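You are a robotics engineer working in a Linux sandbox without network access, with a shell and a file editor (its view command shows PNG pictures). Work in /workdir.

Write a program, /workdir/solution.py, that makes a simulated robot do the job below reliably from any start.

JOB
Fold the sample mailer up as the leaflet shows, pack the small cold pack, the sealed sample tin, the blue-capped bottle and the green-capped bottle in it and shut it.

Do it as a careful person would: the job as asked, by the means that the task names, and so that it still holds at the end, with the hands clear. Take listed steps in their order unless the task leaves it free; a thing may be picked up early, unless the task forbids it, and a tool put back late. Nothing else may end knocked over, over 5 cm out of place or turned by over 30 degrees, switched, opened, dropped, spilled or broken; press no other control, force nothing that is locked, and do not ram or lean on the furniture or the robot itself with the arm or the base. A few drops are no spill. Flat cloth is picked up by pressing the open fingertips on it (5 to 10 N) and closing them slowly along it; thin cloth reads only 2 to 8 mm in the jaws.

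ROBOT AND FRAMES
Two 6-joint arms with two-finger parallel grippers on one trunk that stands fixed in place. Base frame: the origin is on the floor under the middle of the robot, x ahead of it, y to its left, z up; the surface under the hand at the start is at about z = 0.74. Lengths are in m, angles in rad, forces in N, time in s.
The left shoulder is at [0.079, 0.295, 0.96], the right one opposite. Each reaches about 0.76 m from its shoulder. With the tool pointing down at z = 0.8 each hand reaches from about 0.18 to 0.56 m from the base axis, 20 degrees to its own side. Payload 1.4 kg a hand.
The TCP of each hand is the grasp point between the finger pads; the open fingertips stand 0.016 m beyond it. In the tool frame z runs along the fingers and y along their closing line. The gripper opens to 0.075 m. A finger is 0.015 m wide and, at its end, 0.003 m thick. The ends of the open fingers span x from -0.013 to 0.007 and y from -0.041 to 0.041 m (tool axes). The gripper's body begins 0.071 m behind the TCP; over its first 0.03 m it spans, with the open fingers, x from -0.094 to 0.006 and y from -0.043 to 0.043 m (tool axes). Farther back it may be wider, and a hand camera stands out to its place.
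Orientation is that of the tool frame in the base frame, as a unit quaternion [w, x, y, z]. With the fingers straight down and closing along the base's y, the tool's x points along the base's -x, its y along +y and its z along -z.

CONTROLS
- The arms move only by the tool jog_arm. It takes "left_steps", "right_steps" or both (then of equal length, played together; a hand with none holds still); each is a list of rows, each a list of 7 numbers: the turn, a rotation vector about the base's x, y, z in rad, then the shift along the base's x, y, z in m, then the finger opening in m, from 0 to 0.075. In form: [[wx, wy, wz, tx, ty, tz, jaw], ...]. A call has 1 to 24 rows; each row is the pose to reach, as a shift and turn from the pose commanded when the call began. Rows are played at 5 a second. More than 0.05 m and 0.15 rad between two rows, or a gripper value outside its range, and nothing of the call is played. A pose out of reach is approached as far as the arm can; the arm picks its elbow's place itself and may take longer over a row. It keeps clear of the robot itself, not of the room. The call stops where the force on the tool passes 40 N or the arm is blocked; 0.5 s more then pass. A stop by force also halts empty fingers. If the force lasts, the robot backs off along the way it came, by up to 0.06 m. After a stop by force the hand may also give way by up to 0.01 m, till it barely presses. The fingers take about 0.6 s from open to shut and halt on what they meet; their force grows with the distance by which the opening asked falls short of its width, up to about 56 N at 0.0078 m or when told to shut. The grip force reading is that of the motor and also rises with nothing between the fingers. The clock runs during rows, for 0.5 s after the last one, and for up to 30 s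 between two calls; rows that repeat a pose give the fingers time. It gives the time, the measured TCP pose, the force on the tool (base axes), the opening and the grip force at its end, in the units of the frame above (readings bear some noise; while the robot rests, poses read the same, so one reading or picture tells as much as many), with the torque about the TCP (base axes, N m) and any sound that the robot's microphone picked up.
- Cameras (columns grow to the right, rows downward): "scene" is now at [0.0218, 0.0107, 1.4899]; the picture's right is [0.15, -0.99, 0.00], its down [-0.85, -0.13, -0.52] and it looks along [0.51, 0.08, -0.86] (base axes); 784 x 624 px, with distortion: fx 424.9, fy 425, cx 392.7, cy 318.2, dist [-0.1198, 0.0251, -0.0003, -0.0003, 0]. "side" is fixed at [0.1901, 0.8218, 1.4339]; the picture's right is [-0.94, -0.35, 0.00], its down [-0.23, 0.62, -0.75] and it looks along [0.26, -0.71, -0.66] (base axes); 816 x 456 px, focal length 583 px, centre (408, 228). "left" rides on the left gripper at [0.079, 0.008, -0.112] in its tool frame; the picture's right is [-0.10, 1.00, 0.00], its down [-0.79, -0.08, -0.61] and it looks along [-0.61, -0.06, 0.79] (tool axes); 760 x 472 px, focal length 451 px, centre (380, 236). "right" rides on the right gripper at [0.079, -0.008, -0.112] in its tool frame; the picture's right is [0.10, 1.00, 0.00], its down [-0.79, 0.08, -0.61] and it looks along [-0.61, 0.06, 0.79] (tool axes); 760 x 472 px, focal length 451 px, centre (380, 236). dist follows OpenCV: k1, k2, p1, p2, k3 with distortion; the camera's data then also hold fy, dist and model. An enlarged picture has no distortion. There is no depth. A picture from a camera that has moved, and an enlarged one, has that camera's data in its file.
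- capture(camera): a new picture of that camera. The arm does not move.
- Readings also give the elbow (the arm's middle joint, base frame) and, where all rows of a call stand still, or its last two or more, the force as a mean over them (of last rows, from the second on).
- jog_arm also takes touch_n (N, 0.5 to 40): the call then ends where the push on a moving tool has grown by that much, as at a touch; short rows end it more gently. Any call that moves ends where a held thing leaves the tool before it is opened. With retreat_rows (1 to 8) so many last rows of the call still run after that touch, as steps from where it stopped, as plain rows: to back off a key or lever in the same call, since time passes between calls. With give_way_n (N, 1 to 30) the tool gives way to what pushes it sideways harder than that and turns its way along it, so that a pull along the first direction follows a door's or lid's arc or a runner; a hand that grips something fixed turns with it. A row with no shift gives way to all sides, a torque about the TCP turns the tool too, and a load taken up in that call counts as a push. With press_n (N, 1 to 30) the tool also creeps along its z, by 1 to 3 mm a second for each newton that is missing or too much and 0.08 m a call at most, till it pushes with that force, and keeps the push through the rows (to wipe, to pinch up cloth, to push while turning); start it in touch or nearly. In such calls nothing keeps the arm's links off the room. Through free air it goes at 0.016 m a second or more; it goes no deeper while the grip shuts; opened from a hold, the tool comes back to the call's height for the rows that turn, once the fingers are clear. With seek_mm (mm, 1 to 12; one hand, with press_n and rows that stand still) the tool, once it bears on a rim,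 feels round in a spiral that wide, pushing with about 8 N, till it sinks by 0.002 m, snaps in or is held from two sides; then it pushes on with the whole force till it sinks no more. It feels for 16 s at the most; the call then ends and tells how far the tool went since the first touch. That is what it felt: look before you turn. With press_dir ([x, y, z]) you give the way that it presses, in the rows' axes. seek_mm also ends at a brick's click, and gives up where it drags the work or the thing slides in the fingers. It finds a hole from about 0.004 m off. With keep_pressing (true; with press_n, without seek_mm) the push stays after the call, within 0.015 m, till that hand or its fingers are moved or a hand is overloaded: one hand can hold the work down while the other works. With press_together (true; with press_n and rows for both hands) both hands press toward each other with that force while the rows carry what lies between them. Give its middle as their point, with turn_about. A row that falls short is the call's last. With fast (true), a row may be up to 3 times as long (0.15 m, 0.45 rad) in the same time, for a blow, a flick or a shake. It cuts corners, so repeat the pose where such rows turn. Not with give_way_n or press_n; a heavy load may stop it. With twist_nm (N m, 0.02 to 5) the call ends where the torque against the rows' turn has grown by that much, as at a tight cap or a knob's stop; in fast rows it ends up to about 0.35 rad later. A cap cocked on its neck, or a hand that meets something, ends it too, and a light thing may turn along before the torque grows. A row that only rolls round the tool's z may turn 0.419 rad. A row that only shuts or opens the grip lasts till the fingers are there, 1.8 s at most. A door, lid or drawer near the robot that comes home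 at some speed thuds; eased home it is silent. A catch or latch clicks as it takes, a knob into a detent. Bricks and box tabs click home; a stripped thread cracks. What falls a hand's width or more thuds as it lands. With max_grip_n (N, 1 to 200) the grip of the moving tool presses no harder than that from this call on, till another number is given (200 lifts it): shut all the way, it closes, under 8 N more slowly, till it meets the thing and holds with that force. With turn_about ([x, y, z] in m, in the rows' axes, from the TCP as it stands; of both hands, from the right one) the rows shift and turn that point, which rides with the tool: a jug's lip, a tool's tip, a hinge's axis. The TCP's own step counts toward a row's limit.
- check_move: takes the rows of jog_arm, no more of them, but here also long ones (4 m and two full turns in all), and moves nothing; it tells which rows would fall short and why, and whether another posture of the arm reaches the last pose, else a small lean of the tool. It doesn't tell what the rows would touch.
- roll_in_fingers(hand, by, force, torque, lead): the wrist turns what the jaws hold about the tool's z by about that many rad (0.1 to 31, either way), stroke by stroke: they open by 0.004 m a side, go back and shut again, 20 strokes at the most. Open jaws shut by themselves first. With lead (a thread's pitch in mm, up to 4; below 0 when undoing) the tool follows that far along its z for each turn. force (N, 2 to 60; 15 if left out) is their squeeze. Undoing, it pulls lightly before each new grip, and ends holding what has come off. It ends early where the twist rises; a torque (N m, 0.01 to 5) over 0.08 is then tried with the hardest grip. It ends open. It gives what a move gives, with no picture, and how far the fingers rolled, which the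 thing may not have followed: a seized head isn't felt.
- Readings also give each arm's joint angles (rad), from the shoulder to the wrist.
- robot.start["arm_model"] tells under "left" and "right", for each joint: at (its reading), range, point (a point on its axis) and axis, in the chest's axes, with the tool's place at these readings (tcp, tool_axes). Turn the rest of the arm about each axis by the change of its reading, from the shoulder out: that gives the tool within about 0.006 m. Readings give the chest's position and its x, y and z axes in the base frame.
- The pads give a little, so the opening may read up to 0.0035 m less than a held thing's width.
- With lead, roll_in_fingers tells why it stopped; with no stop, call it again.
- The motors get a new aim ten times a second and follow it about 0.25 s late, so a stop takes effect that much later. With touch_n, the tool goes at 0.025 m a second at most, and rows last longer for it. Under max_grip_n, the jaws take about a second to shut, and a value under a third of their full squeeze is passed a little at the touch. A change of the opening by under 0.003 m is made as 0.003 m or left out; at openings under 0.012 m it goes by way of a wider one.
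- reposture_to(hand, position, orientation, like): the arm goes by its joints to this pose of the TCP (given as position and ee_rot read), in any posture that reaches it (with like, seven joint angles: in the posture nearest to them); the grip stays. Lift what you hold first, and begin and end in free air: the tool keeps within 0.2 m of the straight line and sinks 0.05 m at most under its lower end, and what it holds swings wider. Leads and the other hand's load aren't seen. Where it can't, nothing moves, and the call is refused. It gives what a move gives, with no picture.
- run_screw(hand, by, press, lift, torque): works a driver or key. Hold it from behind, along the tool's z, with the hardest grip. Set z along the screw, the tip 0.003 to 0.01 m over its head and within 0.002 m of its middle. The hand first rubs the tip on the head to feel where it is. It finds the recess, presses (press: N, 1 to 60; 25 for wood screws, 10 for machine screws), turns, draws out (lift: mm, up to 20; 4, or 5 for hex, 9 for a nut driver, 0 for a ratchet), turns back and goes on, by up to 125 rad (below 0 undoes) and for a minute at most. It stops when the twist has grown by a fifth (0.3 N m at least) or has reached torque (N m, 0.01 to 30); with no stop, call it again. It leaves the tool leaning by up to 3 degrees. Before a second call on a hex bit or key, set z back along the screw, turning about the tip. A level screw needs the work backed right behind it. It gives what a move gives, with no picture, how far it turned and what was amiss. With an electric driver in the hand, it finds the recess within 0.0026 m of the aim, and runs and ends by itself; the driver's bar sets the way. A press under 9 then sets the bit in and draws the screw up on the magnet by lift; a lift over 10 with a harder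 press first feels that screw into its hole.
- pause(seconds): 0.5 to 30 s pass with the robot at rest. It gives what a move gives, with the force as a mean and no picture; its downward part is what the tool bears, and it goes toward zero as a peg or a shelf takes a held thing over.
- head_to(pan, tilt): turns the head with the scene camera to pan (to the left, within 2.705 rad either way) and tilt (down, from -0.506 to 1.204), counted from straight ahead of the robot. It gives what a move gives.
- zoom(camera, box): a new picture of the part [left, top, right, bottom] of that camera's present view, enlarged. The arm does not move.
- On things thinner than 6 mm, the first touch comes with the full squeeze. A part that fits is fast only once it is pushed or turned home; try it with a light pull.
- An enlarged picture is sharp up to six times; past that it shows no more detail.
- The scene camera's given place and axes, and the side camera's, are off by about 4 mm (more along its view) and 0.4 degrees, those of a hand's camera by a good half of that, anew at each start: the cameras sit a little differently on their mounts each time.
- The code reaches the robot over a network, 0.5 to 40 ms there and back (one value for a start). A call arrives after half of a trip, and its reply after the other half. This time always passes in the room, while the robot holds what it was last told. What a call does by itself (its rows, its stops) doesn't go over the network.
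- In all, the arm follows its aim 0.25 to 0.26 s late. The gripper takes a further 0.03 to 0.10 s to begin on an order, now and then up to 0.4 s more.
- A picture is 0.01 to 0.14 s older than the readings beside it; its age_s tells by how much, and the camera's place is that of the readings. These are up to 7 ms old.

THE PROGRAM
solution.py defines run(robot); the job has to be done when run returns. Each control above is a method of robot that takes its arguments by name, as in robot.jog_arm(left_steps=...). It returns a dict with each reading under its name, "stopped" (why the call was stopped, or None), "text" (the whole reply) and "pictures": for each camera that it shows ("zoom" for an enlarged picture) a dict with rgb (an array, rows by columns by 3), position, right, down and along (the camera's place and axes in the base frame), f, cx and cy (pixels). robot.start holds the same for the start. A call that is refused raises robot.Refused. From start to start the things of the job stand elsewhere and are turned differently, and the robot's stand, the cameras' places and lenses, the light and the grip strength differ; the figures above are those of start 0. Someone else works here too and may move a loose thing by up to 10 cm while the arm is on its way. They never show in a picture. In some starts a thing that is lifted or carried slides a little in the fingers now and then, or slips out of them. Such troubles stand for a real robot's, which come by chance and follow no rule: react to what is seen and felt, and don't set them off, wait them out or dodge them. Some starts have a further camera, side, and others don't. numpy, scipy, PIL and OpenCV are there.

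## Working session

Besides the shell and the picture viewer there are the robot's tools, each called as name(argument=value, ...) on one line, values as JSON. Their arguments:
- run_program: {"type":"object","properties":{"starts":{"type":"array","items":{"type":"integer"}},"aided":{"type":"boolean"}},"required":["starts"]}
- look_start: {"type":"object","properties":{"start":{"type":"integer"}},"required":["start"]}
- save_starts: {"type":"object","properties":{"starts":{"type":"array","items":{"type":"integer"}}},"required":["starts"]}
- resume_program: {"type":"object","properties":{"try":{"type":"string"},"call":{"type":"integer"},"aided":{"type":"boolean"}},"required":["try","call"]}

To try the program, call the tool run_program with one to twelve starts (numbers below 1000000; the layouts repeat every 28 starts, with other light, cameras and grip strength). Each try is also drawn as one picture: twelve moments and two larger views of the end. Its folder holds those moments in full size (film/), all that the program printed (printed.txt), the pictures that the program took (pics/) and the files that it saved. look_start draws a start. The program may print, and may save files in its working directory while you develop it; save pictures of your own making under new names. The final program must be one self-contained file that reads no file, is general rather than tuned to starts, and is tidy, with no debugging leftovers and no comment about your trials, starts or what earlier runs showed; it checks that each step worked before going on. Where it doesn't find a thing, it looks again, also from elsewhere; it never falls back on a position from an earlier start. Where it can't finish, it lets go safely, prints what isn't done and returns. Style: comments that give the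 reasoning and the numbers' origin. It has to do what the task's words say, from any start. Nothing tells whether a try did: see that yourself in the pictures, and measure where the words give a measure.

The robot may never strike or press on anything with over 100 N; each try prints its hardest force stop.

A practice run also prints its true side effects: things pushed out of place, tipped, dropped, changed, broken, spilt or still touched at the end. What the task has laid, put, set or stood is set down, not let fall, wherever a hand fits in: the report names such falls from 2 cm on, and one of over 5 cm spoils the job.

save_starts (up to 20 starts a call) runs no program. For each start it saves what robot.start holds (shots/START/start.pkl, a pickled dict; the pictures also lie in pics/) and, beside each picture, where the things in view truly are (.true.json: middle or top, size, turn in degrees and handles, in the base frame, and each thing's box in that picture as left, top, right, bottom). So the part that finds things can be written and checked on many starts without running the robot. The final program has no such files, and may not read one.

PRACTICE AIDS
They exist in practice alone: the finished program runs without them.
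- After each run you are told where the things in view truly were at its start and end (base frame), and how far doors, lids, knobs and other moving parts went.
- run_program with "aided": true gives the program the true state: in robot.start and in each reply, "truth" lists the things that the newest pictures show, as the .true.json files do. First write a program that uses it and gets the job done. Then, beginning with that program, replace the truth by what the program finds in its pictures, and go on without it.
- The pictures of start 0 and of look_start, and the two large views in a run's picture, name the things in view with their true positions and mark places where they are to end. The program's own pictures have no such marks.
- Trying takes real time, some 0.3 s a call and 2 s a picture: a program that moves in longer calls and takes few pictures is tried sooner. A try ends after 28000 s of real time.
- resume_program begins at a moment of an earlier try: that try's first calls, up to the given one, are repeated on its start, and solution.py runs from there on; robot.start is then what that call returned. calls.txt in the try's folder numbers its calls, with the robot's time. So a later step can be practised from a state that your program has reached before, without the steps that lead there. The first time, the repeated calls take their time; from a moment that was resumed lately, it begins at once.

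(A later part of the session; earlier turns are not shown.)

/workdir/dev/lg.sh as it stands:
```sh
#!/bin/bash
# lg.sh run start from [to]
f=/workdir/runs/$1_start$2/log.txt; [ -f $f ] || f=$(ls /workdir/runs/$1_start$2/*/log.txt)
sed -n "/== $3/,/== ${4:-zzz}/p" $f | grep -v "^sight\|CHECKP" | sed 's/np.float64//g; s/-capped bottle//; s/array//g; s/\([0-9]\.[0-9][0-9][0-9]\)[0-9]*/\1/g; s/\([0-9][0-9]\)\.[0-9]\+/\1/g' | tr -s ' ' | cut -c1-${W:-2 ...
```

run_program(starts=[85,86,88,89,91,92,93,94,95,96], aided=true)

```text
start 85: the program ran to its end; ended at 1220 s after 645 calls; force stops 0; side effects: none; picture: runs/078_start85/film.png
truly, at the start (base frame, m): sample mailer middle [0.455, -0.02, 0.741], turned -78.0 degrees; small cold pack middle [0.636, -0.244, 0.749], turned -15.0 degrees; sample mailer inside top [0.459, -0.019, 0.743], turned -78.0 degrees; sealed sample tin middle [0.388, -0.308, 0.751], turned 74.0 degrees; blue-capped bottle middle [0.596, 0.249, 0.753], turned -27.0 degrees; green-capped bottle middle [0.435, 0.284, 0.753], turned 93.0 degrees; sample mailer left front ear middle [0.346, 0.084, 0.741], turned to -0.0 degrees (shut 90.0, open 0.0); sample mailer left outer wall middle [0.427, 0.113, 0.741], turned to -0.0 degrees (shut 90.0, open 0.0); sample mailer left wall top middle [0.419, 0.149, 0.741], turned to 0.0 degrees (shut 90.0, open 0.0); sample mailer left inner wall middle [0.412, 0.183, 0.741], turned to 0.0 degrees (shut 90.0, open 0.0); sample mailer right front ear middle [0.397, -0.158, 0.741], turned to -0.0 degrees (shut 90.0, open 0.0); sample mailer front wall middle [0.37, -0.037, 0.741], turned to 0.0 degrees (shut 90.0, open 0.0); sample mailer left back ear middle [0.512, 0.119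, 0.741], turned to 0.0 degrees (shut 90.0, open 0.0); sample mailer right outer wall middle [0.483, -0.153, 0.741], turned to -0.0 degrees (shut 90.0, open 0.0); sample mailer right wall top middle [0.49, -0.188, 0.741], turned to 0.0 degrees (shut 90.0, open 0.0); sample mailer right inner wall middle [0.498, -0.222, 0.741], turned to 0.0 degrees (shut 90.0, open 0.0)
truly, at the end (base frame, m): sample mailer middle [0.443, -0.007, 0.741], turned -88.0 degrees; small cold pack middle [0.452, -0.034, 0.752], turned 2.0 degrees; sample mailer inside top [0.447, -0.007, 0.743], turned -88.0 degrees; sealed sample tin middle [0.45, 0.017, 0.754], turned 96.0 degrees; blue-capped bottle middle [0.451, -0.073, 0.756], turned 2.0 degrees; green-capped bottle middle [0.454, 0.057, 0.756], turned -179.0 degrees; sample mailer right wall top middle [0.446, -0.107, 0.806], turned to 90.4 degrees (shut 90.0, open 0.0); sample mailer right front ear middle [0.415, -0.108, 0.773], turned to 89.5 degrees (shut 90.0, open 0.0); sample mailer left wall top middle [0.44, 0.093, 0.807], turned to 89.9 degrees (shut 90.0, open 0.0); sample mailer right outer wall middle [0.446, -0.111, 0.774], turned to 89.6 degrees (shut 90.0, open 0.0); sample mailer left front ear middle [0.409, 0.092, 0.773], turned to 89.5 degrees (shut 90.0, open 0.0); sample mailer left outer wall middle [0.44, 0.096, 0.774], turned to 89.6 degrees (shut 90.0, open 0.0); sample mailer right inner wall middle [0.446, -0.103, 0.774], turned to 88.9 degrees (shut 90.0, open 0.0)
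truly, parts that move: sample mailer left front ear turns from 90 (shut) to 0 (open) degrees: -0 at the start, -71.4 to 145.4 on the way, 89.5 at the end; sample mailer left outer wall turns from 90 (shut) to 0 (open) degrees: -0 at the start, -0.5 to 90.4 on the way, 89.6 at the end; sample mailer left wall top turns from 90 (shut) to 0 (open) degrees: 0 at the start, 0 to 99.3 on the way, 89.9 at the end; sample mailer left inner wall turns from 90 (shut) to 0 (open) degrees: 0 at the start, 0 to 108.9 on the way, 89.4 at the end; sample mailer right front ear turns from 90 (shut) to 0 (open) degrees: -0 at the start, -71.4 to 143 on the way, 89.5 at the end; sample mailer front wall turns from 90 (shut) to 0 (open) degrees: 0 at the start, 0 to 159 on the way, 89.4 at the end; sample mailer left back ear turns from 90 (shut) to 0 (open) degrees: 0 at the start, -73.8 to 147.5 on the way, 89.5 at the end; sample mailer right outer wall turns from 90 (shut) to 0 (open) degrees: -0 at the start, -0 to 90.4 on the way, 89.6 at the end
DONE

start 86: the program ran to its end; ended at 1232 s after 671 calls; force stops 0; side effects: none; picture: runs/078_start86/film.png
truly, at the start (base frame, m): sample mailer middle [0.458, -0.064, 0.741], turned -96.0 degrees; small cold pack middle [0.618, -0.412, 0.749], turned 100.0 degrees; sample mailer inside top [0.462, -0.065, 0.743], turned -96.0 degrees; sealed sample tin middle [0.406, -0.503, 0.751], turned 153.0 degrees; blue-capped bottle middle [0.686, 0.111, 0.753], turned -26.0 degrees; green-capped bottle middle [0.55, 0.234, 0.753], turned 36.0 degrees; sample mailer left inner wall middle [0.48, 0.141, 0.741], turned to 0.0 degrees (shut 90.0, open 0.0); sample mailer right inner wall middle [0.436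, -0.27, 0.741], turned to 0.0 degrees (shut 90.0, open 0.0); sample mailer left wall top middle [0.476, 0.106, 0.741], turned to 0.0 degrees (shut 90.0, open 0.0); sample mailer right wall top middle [0.44, -0.235, 0.741], turned to 0.0 degrees (shut 90.0, open 0.0); sample mailer right front ear middle [0.36, -0.179, 0.741], turned to -0.0 degrees (shut 90.0, open 0.0); sample mailer left front ear middle [0.386, 0.068, 0.741], turned to -0.0 degrees (shut 90.0, open 0.0)
truly, at the end (base frame, m): sample mailer middle [0.426, -0.002, 0.741], turned -89.0 degrees; small cold pack middle [0.435, -0.031, 0.752], turned -179.0 degrees; sample mailer inside top [0.43, -0.002, 0.743], turned -89.0 degrees; sealed sample tin middle [0.431, 0.019, 0.754], turned 175.0 degrees; blue-capped bottle middle [0.434, -0.07, 0.756], turned 1.0 degrees; green-capped bottle middle [0.432, 0.064, 0.756], turned 1.0 degrees; sample mailer right wall top middle [0.428, -0.102, 0.807], turned to 90.0 degrees (shut 90.0, open 0.0); sample mailer left wall top middle [0.424, 0.098, 0.807], turned to 90.0 degrees (shut 90.0, open 0.0); sample mailer right front ear middle [0.397, -0.102, 0.773], turned to 89.5 degrees (shut 90.0, open 0.0); sample mailer left front ear middle [0.394, 0.098, 0.773], turned to 89.5 degrees (shut 90.0, open 0.0); sample mailer right outer wall middle [0.428, -0.105, 0.774], turned to 89.6 degrees (shut 90.0, open 0.0); sample mailer left outer wall middle [0.424, 0.102, 0.774], turned to 89.6 degrees (shut 90.0, open 0.0); sample mailer right inner wall middle [0.427, -0.098, 0.775], turned to 89.3 degrees (shut 90.0, open 0.0); sample mailer right lid wing middle [0.429, -0.094, 0.78], turned to 89.1 degrees (shut 90.0, open 0.0)
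truly, parts that move: sample mailer left inner wall turns from 90 (shut) to 0 (open) degrees: 0 at the start, 0 to 110.9 on the way, 89.4 at the end; sample mailer right inner wall turns from 90 (shut) to 0 (open) degrees: 0 at the start, -0.1 to 108.3 on the way, 89.3 at the end; sample mailer left wall top turns from 90 (shut) to 0 (open) degrees: 0 at the start, 0 to 99.4 on the way, 90 at the end; sample mailer right wall top turns from 90 (shut) to 0 (open) degrees: 0 at the start, 0 to 99.4 on the way, 90 at the end; sample mailer right front ear turns from 90 (shut) to 0 (open) degrees: -0 at the start, -74.4 to 146.4 on the way, 89.5 at the end; sample mailer left front ear turns from 90 (shut) to 0 (open) degrees: -0 at the start, -74.4 to 146.5 on the way, 89.5 at the end; sample mailer right outer wall turns from 90 (shut) to 0 (open) degrees: -0 at the start, -0 to 90.4 on the way, 89.6 at the end; sample mailer right back ear turns from 90 (shut) to 0 (open) degrees: 0 at the start, -72.1 to 142.6 on the way, 89.5 at the end
DONE

start 88: the program ran to its end; ended at 1278 s after 698 calls; force stops 0; side effects: none; picture: runs/078_start88/film.png
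truly, at the start (base frame, m): sample mailer middle [0.411, 0.038, 0.741], turned -105.0 degrees; small cold pack middle [0.328, -0.245, 0.749], turned 120.0 degrees; sample mailer inside top [0.415, 0.037, 0.743], turned -105.0 degrees; sealed sample tin middle [0.479, -0.227, 0.751], turned -23.0 degrees; blue-capped bottle middle [0.46, 0.405, 0.753], turned -158.0 degrees; green-capped bottle middle [0.351, 0.288, 0.753], turned -63.0 degrees; sample mailer right front ear middle [0.297, -0.059, 0.741], turned to -0.0 degrees (shut 90.0, open 0.0); sample mailer left front ear middle [0.362, 0.18, 0.741], turned to -0.0 degrees (shut 90.0, open 0.0); sample mailer left outer wall middle [0.447, 0.17, 0.741], turned to -0.0 degrees (shut 90.0, open 0.0); sample mailer left wall top middle [0.456, 0.204, 0.741], turned to 0.0 degrees (shut 90.0, open 0.0); sample mailer right outer wall middle [0.376, -0.093, 0.741], turned to -0.0 degrees (shut 90.0, open 0.0); sample mailer right wall top middle [0.366, -0.128, 0.741], turned to 0.0 degrees (shut 90.0, open 0.0); sample mailer front wall middle [0.328, 0.061, 0.741], turned to 0.0 degrees (shut 90.0, open 0.0); sample mailer left inner wall middle [0.466, 0.238, 0.741], turned to 0.0 degrees (shut 90.0, open 0.0); sample mailer right inner wall middle [0.357, -0.162, 0.741], turned to 0.0 degrees (shut 90.0, open 0.0); sample mailer left back ear middle [0.526, 0.136, 0.741], turned to 0.0 degrees (shut 90.0, open 0.0)
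truly, at the end (base frame, m): sample mailer middle [0.428, -0.013, 0.741], turned -88.0 degrees; small cold pack middle [0.437, -0.043, 0.752], turned -179.0 degrees; sample mailer inside top [0.432, -0.013, 0.743], turned -88.0 degrees; sealed sample tin middle [0.437, 0.007, 0.754], turned -30.0 degrees; blue-capped bottle middle [0.442, -0.082, 0.756], turned -179.0 degrees; green-capped bottle middle [0.432, 0.05, 0.756], turned 2.0 degrees; sample mailer right wall top middle [0.431, -0.113, 0.807], turned to 89.6 degrees (shut 90.0, open 0.0); sample mailer left wall top middle [0.425, 0.088, 0.807], turned to 90.1 degrees (shut 90.0, open 0.0); sample mailer right front ear middle [0.4, -0.114, 0.773], turned to 89.5 degrees (shut 90.0, open 0.0); sample mailer right outer wall middle [0.431, -0.116, 0.774], turned to 89.6 degrees (shut 90.0, open 0.0); sample mailer left front ear middle [0.394, 0.086, 0.773], turned to 89.5 degrees (shut 90.0, open 0.0); sample mailer left outer wall middle [0.425, 0.091, 0.774], turned to 89.6 degrees (shut 90.0, open 0.0); sample mailer right inner wall middle [0.431, -0.109, 0.775], turned to 89.8 degrees (shut 90.0, open 0.0); sample mailer right lid wing middle [0.432, -0.104, 0.78], turned to 90.7 degrees (shut 90.0, open 0.0)
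truly, parts that move: sample mailer right front ear turns from 90 (shut) to 0 (open) degrees: -0 at the start, -74 to 147.7 on the way, 89.5 at the end; sample mailer left front ear turns from 90 (shut) to 0 (open) degrees: -0 at the start, -74 to 145.8 on the way, 89.5 at the end; sample mailer left outer wall turns from 90 (shut) to 0 (open) degrees: -0 at the start, -0.6 to 90.4 on the way, 89.6 at the end; sample mailer left wall top turns from 90 (shut) to 0 (open) degrees: 0 at the start, 0 to 99.5 on the way, 90.1 at the end; sample mailer right outer wall turns from 90 (shut) to 0 (open) degrees: -0 at the start, -0 to 90.4 on the way, 89.6 at the end; sample mailer right wall top turns from 90 (shut) to 0 (open) degrees: 0 at the start, 0 to 99.4 on the way, 89.6 at the end; sample mailer front wall turns from 90 (shut) to 0 (open) degrees: 0 at the start, 0 to 159.8 on the way, 89.3 at the end; sample mailer left inner wall turns from 90 (shut) to 0 (open) degrees: 0 at the start, 0 to 106.1 on the way, 89.2 at the end
DONE

start 89: the program ran to its end; ended at 1172 s after 639 calls; force stops 1, the hardest at 40 N; side effects: none; picture: runs/078_start89/film.png
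truly, at the start (base frame, m): sample mailer middle [0.471, -0.084, 0.741], turned -91.0 degrees; small cold pack middle [0.427, -0.475, 0.749], turned 127.0 degrees; sample mailer inside top [0.475, -0.084, 0.743], turned -91.0 degrees; sealed sample tin middle [0.484, -0.379, 0.751], turned 7.0 degrees; blue-capped bottle middle [0.413, 0.295, 0.753], turned -6.0 degrees; green-capped bottle middle [0.597, 0.267, 0.753], turned -142.0 degrees; sample mailer right front ear middle [0.383, -0.205, 0.741], turned to -0.0 degrees (shut 90.0, open 0.0); sample mailer left front ear middle [0.389, 0.042, 0.741], turned to -0.0 degrees (shut 90.0, open 0.0); sample mailer front wall middle [0.385, -0.081, 0.741], turned to 0.0 degrees (shut 90.0, open 0.0); sample mailer right outer wall middle [0.468, -0.219, 0.741], turned to -0.0 degrees (shut 90.0, open 0.0); sample mailer right wall top middle [0.467, -0.255, 0.741], turned to 0.0 degrees (shut 90.0, open 0.0); sample mailer left wall top middle [0.475, 0.088, 0.741], turned to 0.0 degrees (shut 90.0, open 0.0); sample mailer left inner wall middle [0.476, 0.124, 0.741], turned to 0.0 degrees (shut 90.0, open 0.0); sample mailer left outer wall middle [0.474, 0.052, 0.741], turned to -0.0 degrees (shut 90.0, open 0.0); sample mailer right inner wall middle [0.466, -0.291, 0.741], turned to 0.0 degrees (shut 90.0, open 0.0); sample mailer right back ear middle [0.553, -0.209, 0.741], turned to 0.0 degrees (shut 90.0, open 0.0)
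truly, at the end (base frame, m): sample mailer middle [0.421, -0.006, 0.741], turned -90.0 degrees; small cold pack middle [0.43, -0.035, 0.752], turned 179.0 degrees; sample mailer inside top [0.425, -0.006, 0.743], turned -90.0 degrees; sealed sample tin middle [0.431, 0.016, 0.754], turned 11.0 degrees; blue-capped bottle middle [0.42, -0.074, 0.756], turned -1.0 degrees; green-capped bottle middle [0.435, 0.059, 0.756], turned 179.0 degrees; sample mailer right wall top middle [0.421, -0.106, 0.807], turned to 90.0 degrees (shut 90.0, open 0.0); sample mailer right front ear middle [0.391, -0.106, 0.773], turned to 89.5 degrees (shut 90.0, open 0.0); sample mailer left wall top middle [0.422, 0.094, 0.807], turned to 89.8 degrees (shut 90.0, open 0.0); sample mailer right outer wall middle [0.421, -0.11, 0.774], turned to 89.6 degrees (shut 90.0, open 0.0); sample mailer left front ear middle [0.391, 0.094, 0.773], turned to 89.5 degrees (shut 90.0, open 0.0); sample mailer right inner wall middle [0.421, -0.103, 0.775], turned to 89.4 degrees (shut 90.0, open 0.0); sample mailer right lid wing middle [0.423, -0.098, 0.78], turned to 89.7 degrees (shut 90.0, open 0.0); sample mailer left outer wall middle [0.422, 0.097, 0.774], turned to 89.6 degrees (shut 90.0, open 0.0)
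truly, parts that move: sample mailer right front ear turns from 90 (shut) to 0 (open) degrees: -0 at the start, -75.6 to 146.8 on the way, 89.5 at the end; sample mailer left front ear turns from 90 (shut) to 0 (open) degrees: -0 at the start, -75.6 to 146.3 on the way, 89.5 at the end; sample mailer front wall turns from 90 (shut) to 0 (open) degrees: 0 at the start, 0 to 160.3 on the way, 89.4 at the end; sample mailer right outer wall turns from 90 (shut) to 0 (open) degrees: -0 at the start, -0 to 90.4 on the way, 89.6 at the end; sample mailer right wall top turns from 90 (shut) to 0 (open) degrees: 0 at the start, 0 to 99.6 on the way, 90 at the end; sample mailer left wall top turns from 90 (shut) to 0 (open) degrees: 0 at the start, -0.1 to 99.1 on the way, 89.8 at the end; sample mailer left inner wall turns from 90 (shut) to 0 (open) degrees: 0 at the start, -0.1 to 109 on the way, 89.5 at the end; sample mailer left outer wall turns from 90 (shut) to 0 (open) degrees: -0 at the start, -0.5 to 90.4 on the way, 89.6 at the end
DONE

start 91: the program ran to its end; ended at 1168 s after 638 calls; force stops 0; side effects: none; picture: runs/078_start91/film.png
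truly, at the start (base frame, m): sample mailer middle [0.428, -0.019, 0.741], turned -92.0 degrees; small cold pack middle [0.541, -0.385, 0.749], turned -165.0 degrees; sample mailer inside top [0.432, -0.019, 0.743], turned -92.0 degrees; sealed sample tin middle [0.587, -0.238, 0.751], turned 45.0 degrees; blue-capped bottle middle [0.308, 0.208, 0.753], turned -66.0 degrees; green-capped bottle middle [0.409, 0.379, 0.753], turned -124.0 degrees; sample mailer left front ear middle [0.348, 0.108, 0.741], turned to -0.0 degrees (shut 90.0, open 0.0); sample mailer left outer wall middle [0.433, 0.117, 0.741], turned to -0.0 degrees (shut 90.0, open 0.0); sample mailer left wall top middle [0.435, 0.153, 0.741], turned to 0.0 degrees (shut 90.0, open 0.0); sample mailer left inner wall middle [0.436, 0.188, 0.741], turned to 0.0 degrees (shut 90.0, open 0.0); sample mailer front wall middle [0.342, -0.016, 0.741], turned to 0.0 degrees (shut 90.0, open 0.0); sample mailer left back ear middle [0.518, 0.101, 0.741], turned to 0.0 degrees (shut 90.0, open 0.0); sample mailer back wall middle [0.515, -0.022, 0.741], turned to -0.0 degrees (shut 90.0, open 0.0); sample mailer right front ear middle [0.338, -0.139, 0.741], turned to -0.0 degrees (shut 90.0, open 0.0); sample mailer left lid wing middle [0.604, 0.09, 0.741], turned to 0.0 degrees (shut 90.0, open 0.0); sample mailer right outer wall middle [0.423, -0.155, 0.741], turned to -0.0 degrees (shut 90.0, open 0.0)
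truly, at the end (base frame, m): sample mailer middle [0.446, -0.004, 0.741], turned -89.0 degrees; small cold pack middle [0.455, -0.034, 0.752], turned 179.0 degrees; sample mailer inside top [0.45, -0.004, 0.743], turned -89.0 degrees; sealed sample tin middle [0.459, 0.016, 0.754], turned 37.0 degrees; blue-capped bottle middle [0.453, -0.074, 0.756], turned -1.0 degrees; green-capped bottle middle [0.448, 0.061, 0.756], turned -179.0 degrees; sample mailer right wall top middle [0.448, -0.104, 0.807], turned to 90.0 degrees (shut 90.0, open 0.0); sample mailer left wall top middle [0.444, 0.096, 0.807], turned to 89.8 degrees (shut 90.0, open 0.0); sample mailer right front ear middle [0.417, -0.105, 0.773], turned to 89.5 degrees (shut 90.0, open 0.0); sample mailer left front ear middle [0.413, 0.095, 0.773], turned to 89.5 degrees (shut 90.0, open 0.0); sample mailer right outer wall middle [0.448, -0.108, 0.774], turned to 89.6 degrees (shut 90.0, open 0.0); sample mailer left outer wall middle [0.444, 0.099, 0.774], turned to 89.6 degrees (shut 90.0, open 0.0); sample mailer right inner wall middle [0.448, -0.1, 0.775], turned to 89.3 degrees (shut 90.0, open 0.0)
truly, parts that move: sample mailer left front ear turns from 90 (shut) to 0 (open) degrees: -0 at the start, -73.2 to 146.1 on the way, 89.5 at the end; sample mailer left outer wall turns from 90 (shut) to 0 (open) degrees: -0 at the start, -0.5 to 90.4 on the way, 89.6 at the end; sample mailer left wall top turns from 90 (shut) to 0 (open) degrees: 0 at the start, -0.1 to 99.5 on the way, 89.8 at the end; sample mailer left inner wall turns from 90 (shut) to 0 (open) degrees: 0 at the start, 0 to 111.5 on the way, 89.5 at the end; sample mailer front wall turns from 90 (shut) to 0 (open) degrees: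 0 at the start, 0 to 159.6 on the way, 89.3 at the end; sample mailer left back ear turns from 90 (shut) to 0 (open) degrees: 0 at the start, -72.6 to 148 on the way, 89.5 at the end; sample mailer back wall turns from 90 (shut) to 0 (open) degrees: -0 at the start, -0.1 to 159.4 on the way, 91 at the end; sample mailer right front ear turns from 90 (shut) to 0 (open) degrees: -0 at the start, -73.2 to 145.4 on the way, 89.5 at the end
DONE

start 92: the program ran to its end; ended at 1250 s after 664 calls; force stops 0; side effects: none; picture: runs/078_start92/film.png
truly, at the start (base frame, m): sample mailer middle [0.461, 0.104, 0.741], turned -92.0 degrees; small cold pack middle [0.652, -0.218, 0.749], turned 175.0 degrees; sample mailer inside top [0.465, 0.103, 0.743], turned -92.0 degrees; sealed sample tin middle [0.456, -0.261, 0.751], turned 123.0 degrees; blue-capped bottle middle [0.618, 0.433, 0.753], turned 19.0 degrees; green-capped bottle middle [0.472, 0.456, 0.753], turned -164.0 degrees; sample mailer left front ear middle [0.379, 0.23, 0.741], turned to -0.0 degrees (shut 90.0, open 0.0); sample mailer front wall middle [0.375, 0.106, 0.741], turned to -0.0 degrees (shut 90.0, open 0.0); sample mailer left outer wall middle [0.465, 0.239, 0.741], turned to -0.0 degrees (shut 90.0, open 0.0); sample mailer left wall top middle [0.466, 0.275, 0.741], turned to 0.0 degrees (shut 90.0, open 0.0); sample mailer left inner wall middle [0.467, 0.311, 0.741], turned to 0.0 degrees (shut 90.0, open 0.0); sample mailer left back ear middle [0.549, 0.225, 0.741], turned to 0.0 degrees (shut 90.0, open 0.0); sample mailer right front ear middle [0.372, -0.018, 0.741], turned to -0.0 degrees (shut 90.0, open 0.0); sample mailer back wall middle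 [0.547, 0.101, 0.741], turned to -0.0 degrees (shut 90.0, open 0.0); sample mailer right outer wall middle [0.457, -0.032, 0.741], turned to -0.0 degrees (shut 90.0, open 0.0); sample mailer left lid wing middle [0.635, 0.215, 0.741], turned to 0.0 degrees (shut 90.0, open 0.0)
truly, at the end (base frame, m): sample mailer middle [0.462, 0.001, 0.741], turned -89.0 degrees; small cold pack middle [0.47, -0.022, 0.752], turned 179.0 degrees; sample mailer inside top [0.466, 0.001, 0.743], turned -89.0 degrees; sealed sample tin middle [0.477, 0.028, 0.754], turned 116.0 degrees; blue-capped bottle middle [0.468, -0.061, 0.756], turned -2.0 degrees; green-capped bottle middle [0.467, 0.068, 0.756], turned -179.0 degrees; sample mailer right wall top middle [0.465, -0.099, 0.806], turned to 90.4 degrees (shut 90.0, open 0.0); sample mailer left wall top middle [0.46, 0.102, 0.807], turned to 90.2 degrees (shut 90.0, open 0.0); sample mailer right front ear middle [0.434, -0.099, 0.773], turned to 89.5 degrees (shut 90.0, open 0.0)
truly, parts that move: sample mailer left front ear turns from 90 (shut) to 0 (open) degrees: -0 at the start, -75.4 to 145.7 on the way, 89.5 at the end; sample mailer front wall turns from 90 (shut) to 0 (open) degrees: -0 at the start, -0 to 160.2 on the way, 89.3 at the end; sample mailer left outer wall turns from 90 (shut) to 0 (open) degrees: -0 at the start, -1 to 90.4 on the way, 89.6 at the end; sample mailer left wall top turns from 90 (shut) to 0 (open) degrees: 0 at the start, -0.1 to 99.3 on the way, 90.2 at the end; sample mailer left inner wall turns from 90 (shut) to 0 (open) degrees: 0 at the start, 0 to 108.5 on the way, 89.1 at the end; sample mailer left back ear turns from 90 (shut) to 0 (open) degrees: 0 at the start, -74.9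 to 147.1 on the way, 89.5 at the end; sample mailer right front ear turns from 90 (shut) to 0 (open) degrees: -0 at the start, -75.4 to 148.1 on the way, 89.5 at the end; sample mailer back wall turns from 90 (shut) to 0 (open) degrees: -0 at the start, -0.1 to 160.1 on the way, 91 at the end
DONE

start 93: the program ran to its end; ended at 1279 s after 702 calls; force stops 0; side effects: none; picture: runs/078_start93/film.png
truly, at the start (base frame, m): sample mailer middle [0.362, 0.05, 0.741], turned -59.0 degrees; small cold pack middle [0.354, -0.321, 0.749], turned 74.0 degrees; sample mailer inside top [0.366, 0.053, 0.743], turned -59.0 degrees; sealed sample tin middle [0.588, -0.134, 0.751], turned -29.0 degrees; blue-capped bottle middle [0.67, 0.309, 0.753], turned 173.0 degrees; green-capped bottle middle [0.424, 0.39, 0.753], turned 119.0 degrees; sample mailer left outer wall middle [0.292, 0.167, 0.741], turned to -0.0 degrees (shut 90.0, open 0.0); sample mailer left wall top middle [0.273, 0.197, 0.741], turned to -0.0 degrees (shut 90.0, open 0.0); sample mailer left front ear middle [0.225, 0.112, 0.741], turned to -0.0 degrees (shut 90.0, open 0.0); sample mailer left back ear middle [0.371, 0.2, 0.741], turned to 0.0 degrees (shut 90.0, open 0.0); sample mailer front wall middle [0.289, 0.006, 0.741], turned to 0.0 degrees (shut 90.0, open 0.0); sample mailer left inner wall middle [0.255, 0.227, 0.741], turned to 0.0 degrees (shut 90.0, open 0.0); sample mailer right front ear middle [0.354, -0.1, 0.741], turned to -0.0 degrees (shut 90.0, open 0.0); sample mailer back wall middle [0.436, 0.096, 0.741], turned to -0.0 degrees (shut 90.0, open 0.0); sample mailer left lid wing middle [0.449, 0.239, 0.741], turned to 0.0 degrees (shut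 90.0, open 0.0); sample mailer right outer wall middle [0.433, -0.066, 0.741], turned to -0.0 degrees (shut 90.0, open 0.0)
truly, at the end (base frame, m): sample mailer middle [0.421, -0.006, 0.741], turned -90.0 degrees; small cold pack middle [0.43, -0.034, 0.752], turned -1.0 degrees; sample mailer inside top [0.425, -0.006, 0.743], turned -90.0 degrees; sealed sample tin middle [0.427, 0.017, 0.754], turned -47.0 degrees; blue-capped bottle middle [0.426, -0.073, 0.756], turned 179.0 degrees; green-capped bottle middle [0.428, 0.061, 0.756], turned -180.0 degrees; sample mailer right wall top middle [0.422, -0.106, 0.806], turned to 90.9 degrees (shut 90.0, open 0.0); sample mailer right front ear middle [0.391, -0.106, 0.773], turned to 89.5 degrees (shut 90.0, open 0.0); sample mailer left wall top middle [0.421, 0.095, 0.807], turned to 89.7 degrees (shut 90.0, open 0.0); sample mailer right outer wall middle [0.422, -0.109, 0.774], turned to 89.6 degrees (shut 90.0, open 0.0); sample mailer left front ear middle [0.391, 0.094, 0.773], turned to 89.5 degrees (shut 90.0, open 0.0); sample mailer right inner wall middle [0.422, -0.102, 0.774], turned to 88.5 degrees (shut 90.0, open 0.0); sample mailer right lid wing middle [0.423, -0.098, 0.78], turned to 89.4 degrees (shut 90.0, open 0.0); sample mailer left outer wall middle [0.421, 0.098, 0.774], turned to 89.6 degrees (shut 90.0, open 0.0)
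truly, parts that move: sample mailer left outer wall turns from 90 (shut) to 0 (open) degrees: -0 at the start, -0.1 to 90.4 on the way, 89.6 at the end; sample mailer left wall top turns from 90 (shut) to 0 (open) degrees: -0 at the start, -0.1 to 99.6 on the way, 89.7 at the end; sample mailer left front ear turns from 90 (shut) to 0 (open) degrees: -0 at the start, -76.7 to 146.5 on the way, 89.5 at the end; sample mailer left back ear turns from 90 (shut) to 0 (open) degrees: 0 at the start, -73.2 to 146.9 on the way, 89.5 at the end; sample mailer front wall turns from 90 (shut) to 0 (open) degrees: 0 at the start, 0 to 160.7 on the way, 89.4 at the end; sample mailer left inner wall turns from 90 (shut) to 0 (open) degrees: 0 at the start, -0.1 to 107.6 on the way, 89.7 at the end; sample mailer right front ear turns from 90 (shut) to 0 (open) degrees: -0 at the start, -76.7 to 144.1 on the way, 89.5 at the end; sample mailer back wall turns from 90 (shut) to 0 (open) degrees: -0 at the start, -0.2 to 159.6 on the way, 91 at the end
DONE

start 94: the program ran to its end; ended at 1316 s after 703 calls; force stops 0; side effects: none; picture: runs/078_start94/film.png
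truly, at the start (base frame, m): sample mailer middle [0.429, 0.033, 0.741], turned -83.0 degrees; small cold pack middle [0.628, -0.208, 0.749], turned -179.0 degrees; sample mailer inside top [0.433, 0.034, 0.743], turned -83.0 degrees; sealed sample tin middle [0.464, -0.255, 0.751], turned -92.0 degrees; blue-capped bottle middle [0.585, 0.413, 0.753], turned 64.0 degrees; green-capped bottle middle [0.483, 0.338, 0.753], turned 110.0 degrees; sample mailer right front ear middle [0.359, -0.099, 0.741], turned to -0.0 degrees (shut 90.0, open 0.0); sample mailer front wall middle [0.343, 0.023, 0.741], turned to 0.0 degrees (shut 90.0, open 0.0); sample mailer right outer wall middle [0.445, -0.102, 0.741], turned to -0.0 degrees (shut 90.0, open 0.0); sample mailer right wall top middle [0.449, -0.137, 0.741], turned to 0.0 degrees (shut 90.0, open 0.0); sample mailer right inner wall middle [0.453, -0.172, 0.741], turned to 0.0 degrees (shut 90.0, open 0.0); sample mailer left front ear middle [0.33, 0.147, 0.741], turned to -0.0 degrees (shut 90.0, open 0.0); sample mailer right back ear middle [0.528, -0.08, 0.741], turned to 0.0 degrees (shut 90.0, open 0.0); sample mailer back wall middle [0.515, 0.043, 0.741], turned to -0.0 degrees (shut 90.0, open 0.0); sample mailer left outer wall middle [0.413, 0.168, 0.741], turned to -0.0 degrees (shut 90.0, open 0.0); sample mailer left inner wall middle [0.405, 0.239, 0.741], turned to 0.0 degrees (shut 90.0, open 0.0)
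truly, at the end (base frame, m): sample mailer middle [0.421, 0.013, 0.741], turned -89.0 degrees; small cold pack middle [0.431, -0.019, 0.752], turned -179.0 degrees; sample mailer inside top [0.425, 0.013, 0.743], turned -89.0 degrees; sealed sample tin middle [0.431, 0.036, 0.754], turned -95.0 degrees; blue-capped bottle middle [0.41, -0.037, 0.774], turned 1.0 degrees; green-capped bottle middle [0.426, 0.082, 0.756], turned -178.0 degrees; sample mailer left wall top middle [0.419, 0.113, 0.807], turned to 89.7 degrees (shut 90.0, open 0.0); sample mailer left front ear middle [0.389, 0.113, 0.773], turned to 89.5 degrees (shut 90.0, open 0.0); sample mailer left outer wall middle [0.419, 0.117, 0.774], turned to 89.6 degrees (shut 90.0, open 0.0); sample mailer right wall top middle [0.423, -0.087, 0.807], turned to 89.5 degrees (shut 90.0, open 0.0); sample mailer left inner wall middle [0.419, 0.109, 0.775], turned to 89.7 degrees (shut 90.0, open 0.0); sample mailer right front ear middle [0.393, -0.088, 0.773], turned to 89.5 degrees (shut 90.0, open 0.0); sample mailer left lid wing middle [0.421, 0.105, 0.78], turned to 89.1 degrees (shut 90.0, open 0.0); sample mailer right outer wall middle [0.423, -0.09, 0.774], turned to 89.6 degrees (shut 90.0, open 0.0); sample mailer left back ear middle [0.449, 0.114, 0.772], turned to 89.5 degrees (shut 90.0, open 0.0)
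truly, parts that move: sample mailer right front ear turns from 90 (shut) to 0 (open) degrees: -0 at the start, -72.5 to 142.2 on the way, 89.5 at the end; sample mailer front wall turns from 90 (shut) to 0 (open) degrees: 0 at the start, 0 to 159.4 on the way, 89.3 at the end; sample mailer right outer wall turns from 90 (shut) to 0 (open) degrees: -0 at the start, -0 to 90.4 on the way, 89.6 at the end; sample mailer right wall top turns from 90 (shut) to 0 (open) degrees: 0 at the start, 0 to 99.5 on the way, 89.5 at the end; sample mailer right inner wall turns from 90 (shut) to 0 (open) degrees: 0 at the start, -0.1 to 106.3 on the way, 89.9 at the end; sample mailer left front ear turns from 90 (shut) to 0 (open) degrees: -0 at the start, -72.5 to 143.9 on the way, 89.5 at the end; sample mailer right back ear turns from 90 (shut) to 0 (open) degrees: 0 at the start, -71.2 to 145.4 on the way, 89.5 at the end; sample mailer back wall turns from 90 (shut) to 0 (open) degrees: -0 at the start, -0 to 158.9 on the way, 91 at the end
DONE

start 95: the program ran to its end; ended at 1188 s after 643 calls; force stops 0; side effects: none; picture: runs/078_start95/film.png
truly, at the start (base frame, m): sample mailer middle [0.413, 0.02, 0.741], turned -86.0 degrees; small cold pack middle [0.508, -0.324, 0.749], turned -169.0 degrees; sample mailer inside top [0.417, 0.02, 0.743], turned -86.0 degrees; sealed sample tin middle [0.644, -0.199, 0.751], turned -126.0 degrees; blue-capped bottle middle [0.457, 0.387, 0.753], turned 2.0 degrees; green-capped bottle middle [0.583, 0.276, 0.753], turned 90.0 degrees; sample mailer left front ear middle [0.32, 0.138, 0.741], turned to -0.0 degrees (shut 90.0, open 0.0); sample mailer left outer wall middle [0.405,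 0.155, 0.741], turned to -0.0 degrees (shut 90.0, open 0.0); sample mailer front wall middle [0.327, 0.014, 0.741], turned to 0.0 degrees (shut 90.0, open 0.0); sample mailer left wall top middle [0.402, 0.191, 0.741], turned to 0.0 degrees (shut 90.0, open 0.0); sample mailer left inner wall middle [0.4, 0.226, 0.741], turned to 0.0 degrees (shut 90.0, open 0.0); sample mailer left back ear middle [0.49, 0.149, 0.741], turned to 0.0 degrees (shut 90.0, open 0.0); sample mailer back wall middle [0.5, 0.025, 0.741], turned to -0.0 degrees (shut 90.0, open 0.0); sample mailer right front ear middle [0.336, -0.109, 0.741], turned to -0.0 degrees (shut 90.0, open 0.0); sample mailer right outer wall middle [0.421, -0.116, 0.741], turned to -0.0 degrees (shut 90.0, open 0.0); sample mailer left lid wing middle [0.577, 0.146, 0.741], turned to 0.0 degrees (shut 90.0, open 0.0)
truly, at the end (base frame, m): sample mailer middle [0.433, -0.004, 0.741], turned -91.0 degrees; small cold pack middle [0.441, -0.031, 0.752], turned 180.0 degrees; sample mailer inside top [0.437, -0.004, 0.743], turned -91.0 degrees; sealed sample tin middle [0.442, 0.019, 0.754], turned -137.0 degrees; blue-capped bottle middle [0.434, -0.07, 0.756], turned -1.0 degrees; green-capped bottle middle [0.444, 0.061, 0.756], turned 179.0 degrees; sample mailer right wall top middle [0.431, -0.104, 0.807], turned to 90.0 degrees (shut 90.0, open 0.0); sample mailer left wall top middle [0.434, 0.097, 0.807], turned to 90.2 degrees (shut 90.0, open 0.0); sample mailer right front ear middle [0.401, -0.103, 0.773], turned to 89.5 degrees (shut 90.0, open 0.0); sample mailer left front ear middle [0.403, 0.097, 0.773], turned to 89.5 degrees (shut 90.0, open 0.0); sample mailer right outer wall middle [0.431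, -0.107, 0.774], turned to 89.6 degrees (shut 90.0, open 0.0); sample mailer left outer wall middle [0.434, 0.1, 0.774], turned to 89.6 degrees (shut 90.0, open 0.0); sample mailer right inner wall middle [0.431, -0.1, 0.775], turned to 89.3 degrees (shut 90.0, open 0.0); sample mailer right lid wing middle [0.433, -0.096, 0.78], turned to 89.7 degrees (shut 90.0, open 0.0)
truly, parts that move: sample mailer left front ear turns from 90 (shut) to 0 (open) degrees: -0 at the start, -74.2 to 143 on the way, 89.5 at the end; sample mailer left outer wall turns from 90 (shut) to 0 (open) degrees: -0 at the start, -0.5 to 90.4 on the way, 89.6 at the end; sample mailer front wall turns from 90 (shut) to 0 (open) degrees: 0 at the start, 0 to 159.9 on the way, 89.3 at the end; sample mailer left wall top turns from 90 (shut) to 0 (open) degrees: 0 at the start, 0 to 99.3 on the way, 90.2 at the end; sample mailer left inner wall turns from 90 (shut) to 0 (open) degrees: 0 at the start, 0 to 107.6 on the way, 89.1 at the end; sample mailer left back ear turns from 90 (shut) to 0 (open) degrees: 0 at the start, -74.7 to 148 on the way, 89.5 at the end; sample mailer back wall turns from 90 (shut) to 0 (open) degrees: -0 at the start, -0.1 to 160 on the way, 91 at the end; sample mailer right front ear turns from 90 (shut) to 0 (open) degrees: -0 at the start, -74.2 to 146.5 on the way, 89.5 at the end
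DONE

start 96: the program ran to its end; ended at 1196 s after 654 calls; force stops 0; side effects: none; picture: runs/078_start96/film.png
truly, at the start (base frame, m): sample mailer middle [0.338, 0.014, 0.742], turned -93.0 degrees; small cold pack middle [0.366, -0.478, 0.749], turned 7.0 degrees; sample mailer inside top [0.342, 0.014, 0.743], turned -93.0 degrees; sealed sample tin middle [0.403, -0.196, 0.751], turned -104.0 degrees; blue-capped bottle middle [0.513, 0.269, 0.753], turned -22.0 degrees; green-capped bottle middle [0.329, 0.329, 0.753], turned -68.0 degrees; sample mailer right wall top middle [0.33, -0.158, 0.742], turned to -0.0 degrees (shut 90.0, open 0.0); sample mailer left outer wall middle [0.344, 0.15, 0.742], turned to -0.0 degrees (shut 90.0, open 0.0); sample mailer right outer wall middle [0.332, -0.122, 0.742], turned to 0.0 degrees (shut 90.0, open 0.0); sample mailer right inner wall middle [0.328, -0.193, 0.742], turned to 0.0 degrees (shut 90.0, open 0.0); sample mailer left front ear middle [0.258, 0.141, 0.742], turned to 0.0 degrees (shut 90.0, open 0.0); sample mailer left wall top middle [0.345, 0.186, 0.742], turned to 0.0 degrees (shut 90.0, open 0.0); sample mailer right front ear middle [0.247, -0.106, 0.742], turned to 0.0 degrees (shut 90.0, open 0.0); sample mailer left inner wall middle [0.347, 0.221, 0.742], turned to 0.0 degrees (shut 90.0, open 0.0); sample mailer left back ear middle [0.428, 0.134, 0.741], turned to 0.0 degrees (shut 90.0, open 0.0); sample mailer right back ear middle [0.417, -0.114, 0.741], turned to 0.0 degrees (shut 90.0, open 0.0)
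truly, at the end (base frame, m): sample mailer middle [0.431, 0.0, 0.741], turned -90.0 degrees; small cold pack middle [0.435, -0.029, 0.752], turned -1.0 degrees; sample mailer inside top [0.435, 0.0, 0.743], turned -90.0 degrees; sealed sample tin middle [0.437, 0.021, 0.754], turned -119.0 degrees; blue-capped bottle middle [0.434, -0.068, 0.756], turned -1.0 degrees; green-capped bottle middle [0.426, 0.066, 0.756], turned -1.0 degrees; sample mailer right wall top middle [0.432, -0.1, 0.807], turned to 90.2 degrees (shut 90.0, open 0.0); sample mailer right front ear middle [0.401, -0.1, 0.773], turned to 89.5 degrees (shut 90.0, open 0.0); sample mailer left wall top middle [0.431, 0.1, 0.807], turned to 89.7 degrees (shut 90.0, open 0.0); sample mailer right outer wall middle [0.432, -0.104, 0.774], turned to 89.6 degrees (shut 90.0, open 0.0); sample mailer left front ear middle [0.4, 0.1, 0.773], turned to 89.5 degrees (shut 90.0, open 0.0); sample mailer right inner wall middle [0.432, -0.096, 0.775], turned to 89.2 degrees (shut 90.0, open 0.0)
truly, parts that move: sample mailer right wall top turns from 90 (shut) to 0 (open) degrees: -0 at the start, -0 to 99.5 on the way, 90.2 at the end; sample mailer left outer wall turns from 90 (shut) to 0 (open) degrees: -0 at the start, -0 to 90.4 on the way, 89.6 at the end; sample mailer right outer wall turns from 90 (shut) to 0 (open) degrees: 0 at the start, 0 to 90.4 on the way, 89.6 at the end; sample mailer right inner wall turns from 90 (shut) to 0 (open) degrees: 0 at the start, -0.1 to 108 on the way, 89.2 at the end; sample mailer left front ear turns from 90 (shut) to 0 (open) degrees: 0 at the start, -73.9 to 144.5 on the way, 89.5 at the end; sample mailer left wall top turns from 90 (shut) to 0 (open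) degrees: 0 at the start, -0.1 to 98.4 on the way, 89.7 at the end; sample mailer right front ear turns from 90 (shut) to 0 (open) degrees: 0 at the start, -73.9 to 143.7 on the way, 89.5 at the end; sample mailer left inner wall turns from 90 (shut) to 0 (open) degrees: 0 at the start, 0 to 111.1 on the way, 89.6 at the end
DONE
```

```bash
cd /workdir; python3 dev/sumlog.py 078; W=150 dev/lg.sh 078 94 pack1 flap | grep -v "fill\|score"; grep -B6 -A6 "40 N" runs/078_start89/log.txt | cut -c1-200; grep -h "^LOOK.*[LR]W=" runs/078_start*/log.txt | grep -o "[LR]W=[0-9]*/" | tr '\n' ' '
```

```text
start85 DONE | make_room 3 RETREAT
start86 DONE | side_walls 4 slip slip; pack0 2; pack1 2 RETREAT; shut 2 slip
start88 DONE | make_room 4; turn_blank 6; pack2 2 RETREAT; shut 2 slip
start89 DONE | survey 1 q0.74; turn_blank 4 40N RETREAT; side_walls 4 slip; shut 2 slip
start91 DONE | side_walls 4 slip slip; shut 2 slip
start92 DONE | turn_blank 9; shut 2 slip
start93 DONE | make_room 4; side_walls 4 slip; shut 2 slip
start94 DONE | side_walls 4 slip; shut 8 slip q0.76 q0.69
start95 DONE | shut 2 slip
start96 DONE | side_walls 4 slip; shut 2 slip
== pack1
 packed? sample tin 0.03
 packed? sample tin 0.03
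 found sample tin [-0.375 3. 0. ] 0 (0, 22)
 picked 0.048 [-1.88 -2.961 -3.424]
 lowered [ 0.195 33 17] [ 2. 33. 16] 0.048
 placed [ 6.927 25 12] 0.048
LOOK t827 [ 0.432 -0. ] -0.3 q0.98 err [ 3 -7] 0.7 F=18/nan lid=-21/nan | LWT=90
 packed? sample tin 1.03
== pack2
 packed? blue 0.94
 packed? blue 0.94
 found blue [-0.375 0. 0. ] 64 (65, 22)
 picked 0.025 [-0.274 1.557 -0.500]
 lowered [ 3.072 -75 30] [ 2. -73. 24] 0.025
 placed [ 12 -68 28 ] 0.025
LOOK t870 [ 0.431 -0.001] -0.0 q0.98 err [ 3 -7] -0.0 F=18/nan lid=-21/nan | LWT=90
 packed? blue 1.82
== pack3
 packed? green 1.56
 packed? green 1.55
 found green [ 1.875 -2.25 0. ] 182 (1, 22)
 picked 0.025 [0.241 1.243 2.820]
 lowered [-0.748 74 27] [ 2. 73. 28] 0.025
 placed [ 6.166 66 22] 0.025
LOOK t910 [ 0.431 -0.001] -0.1 q0.98 err [ 3 -8] -0.1 F=18/nan lid=-21/nan | LWT=90
 packed? green 2.33
== flap
CHECKPOINT make_room time 121.7
== turn_blank
LOOK t122 [ 0.476 -0.082] -1.5 q0.91 err [5 2] -0.5  | 
drag (array([ 0.3661, -0.0628,  0.74  ]), np.float64(41.492162066437665))
LOOK t142 [ 0.378 -0.051] 33.3 q0.93 err [4 2] 0.3  | 
drag (array([ 0.38, -0.01,  0.74]), np.float64(94.0))
  reply: stopped in row 4 (left hand): the force on the tool passed its limit at 40 N (the readings are from after the stop); the commanded pose is now the measured one
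  stopped: [(array([ 0.12,  0.22,  2.64, -0.08,  1.23, -0.8 ]), array([-0.5,  0.2, -0.7])), (array([ 0.79,  0.98,  1.3 ,  0.46,  1.48, -0.32]), array([1.3, 1.5, 1.1]))]
RETREAT
LOOK t176 [0.357 0.007] 75.3 q0.99 err [4 1] 0.3  | 
drag (array([ 0.38, -0.01,  0.74]), np.float64(94.0))
LOOK t192 [ 0.376 -0.007] 94.5 q0.99 err [4 1] -0.5  | 
CHECKPOINT turn_blank time 192.5
LW=89/ RW=88/ LW=89/ RW=89/ LW=89/ RW=91/ LW=90/ RW=90/ LW=89/ RW=89/ LW=88/ RW=89/ LW=89/ RW=89/ LW=89/ RW=89/ LW=89/ RW=89/ LW=90/ RW=89/ 
```

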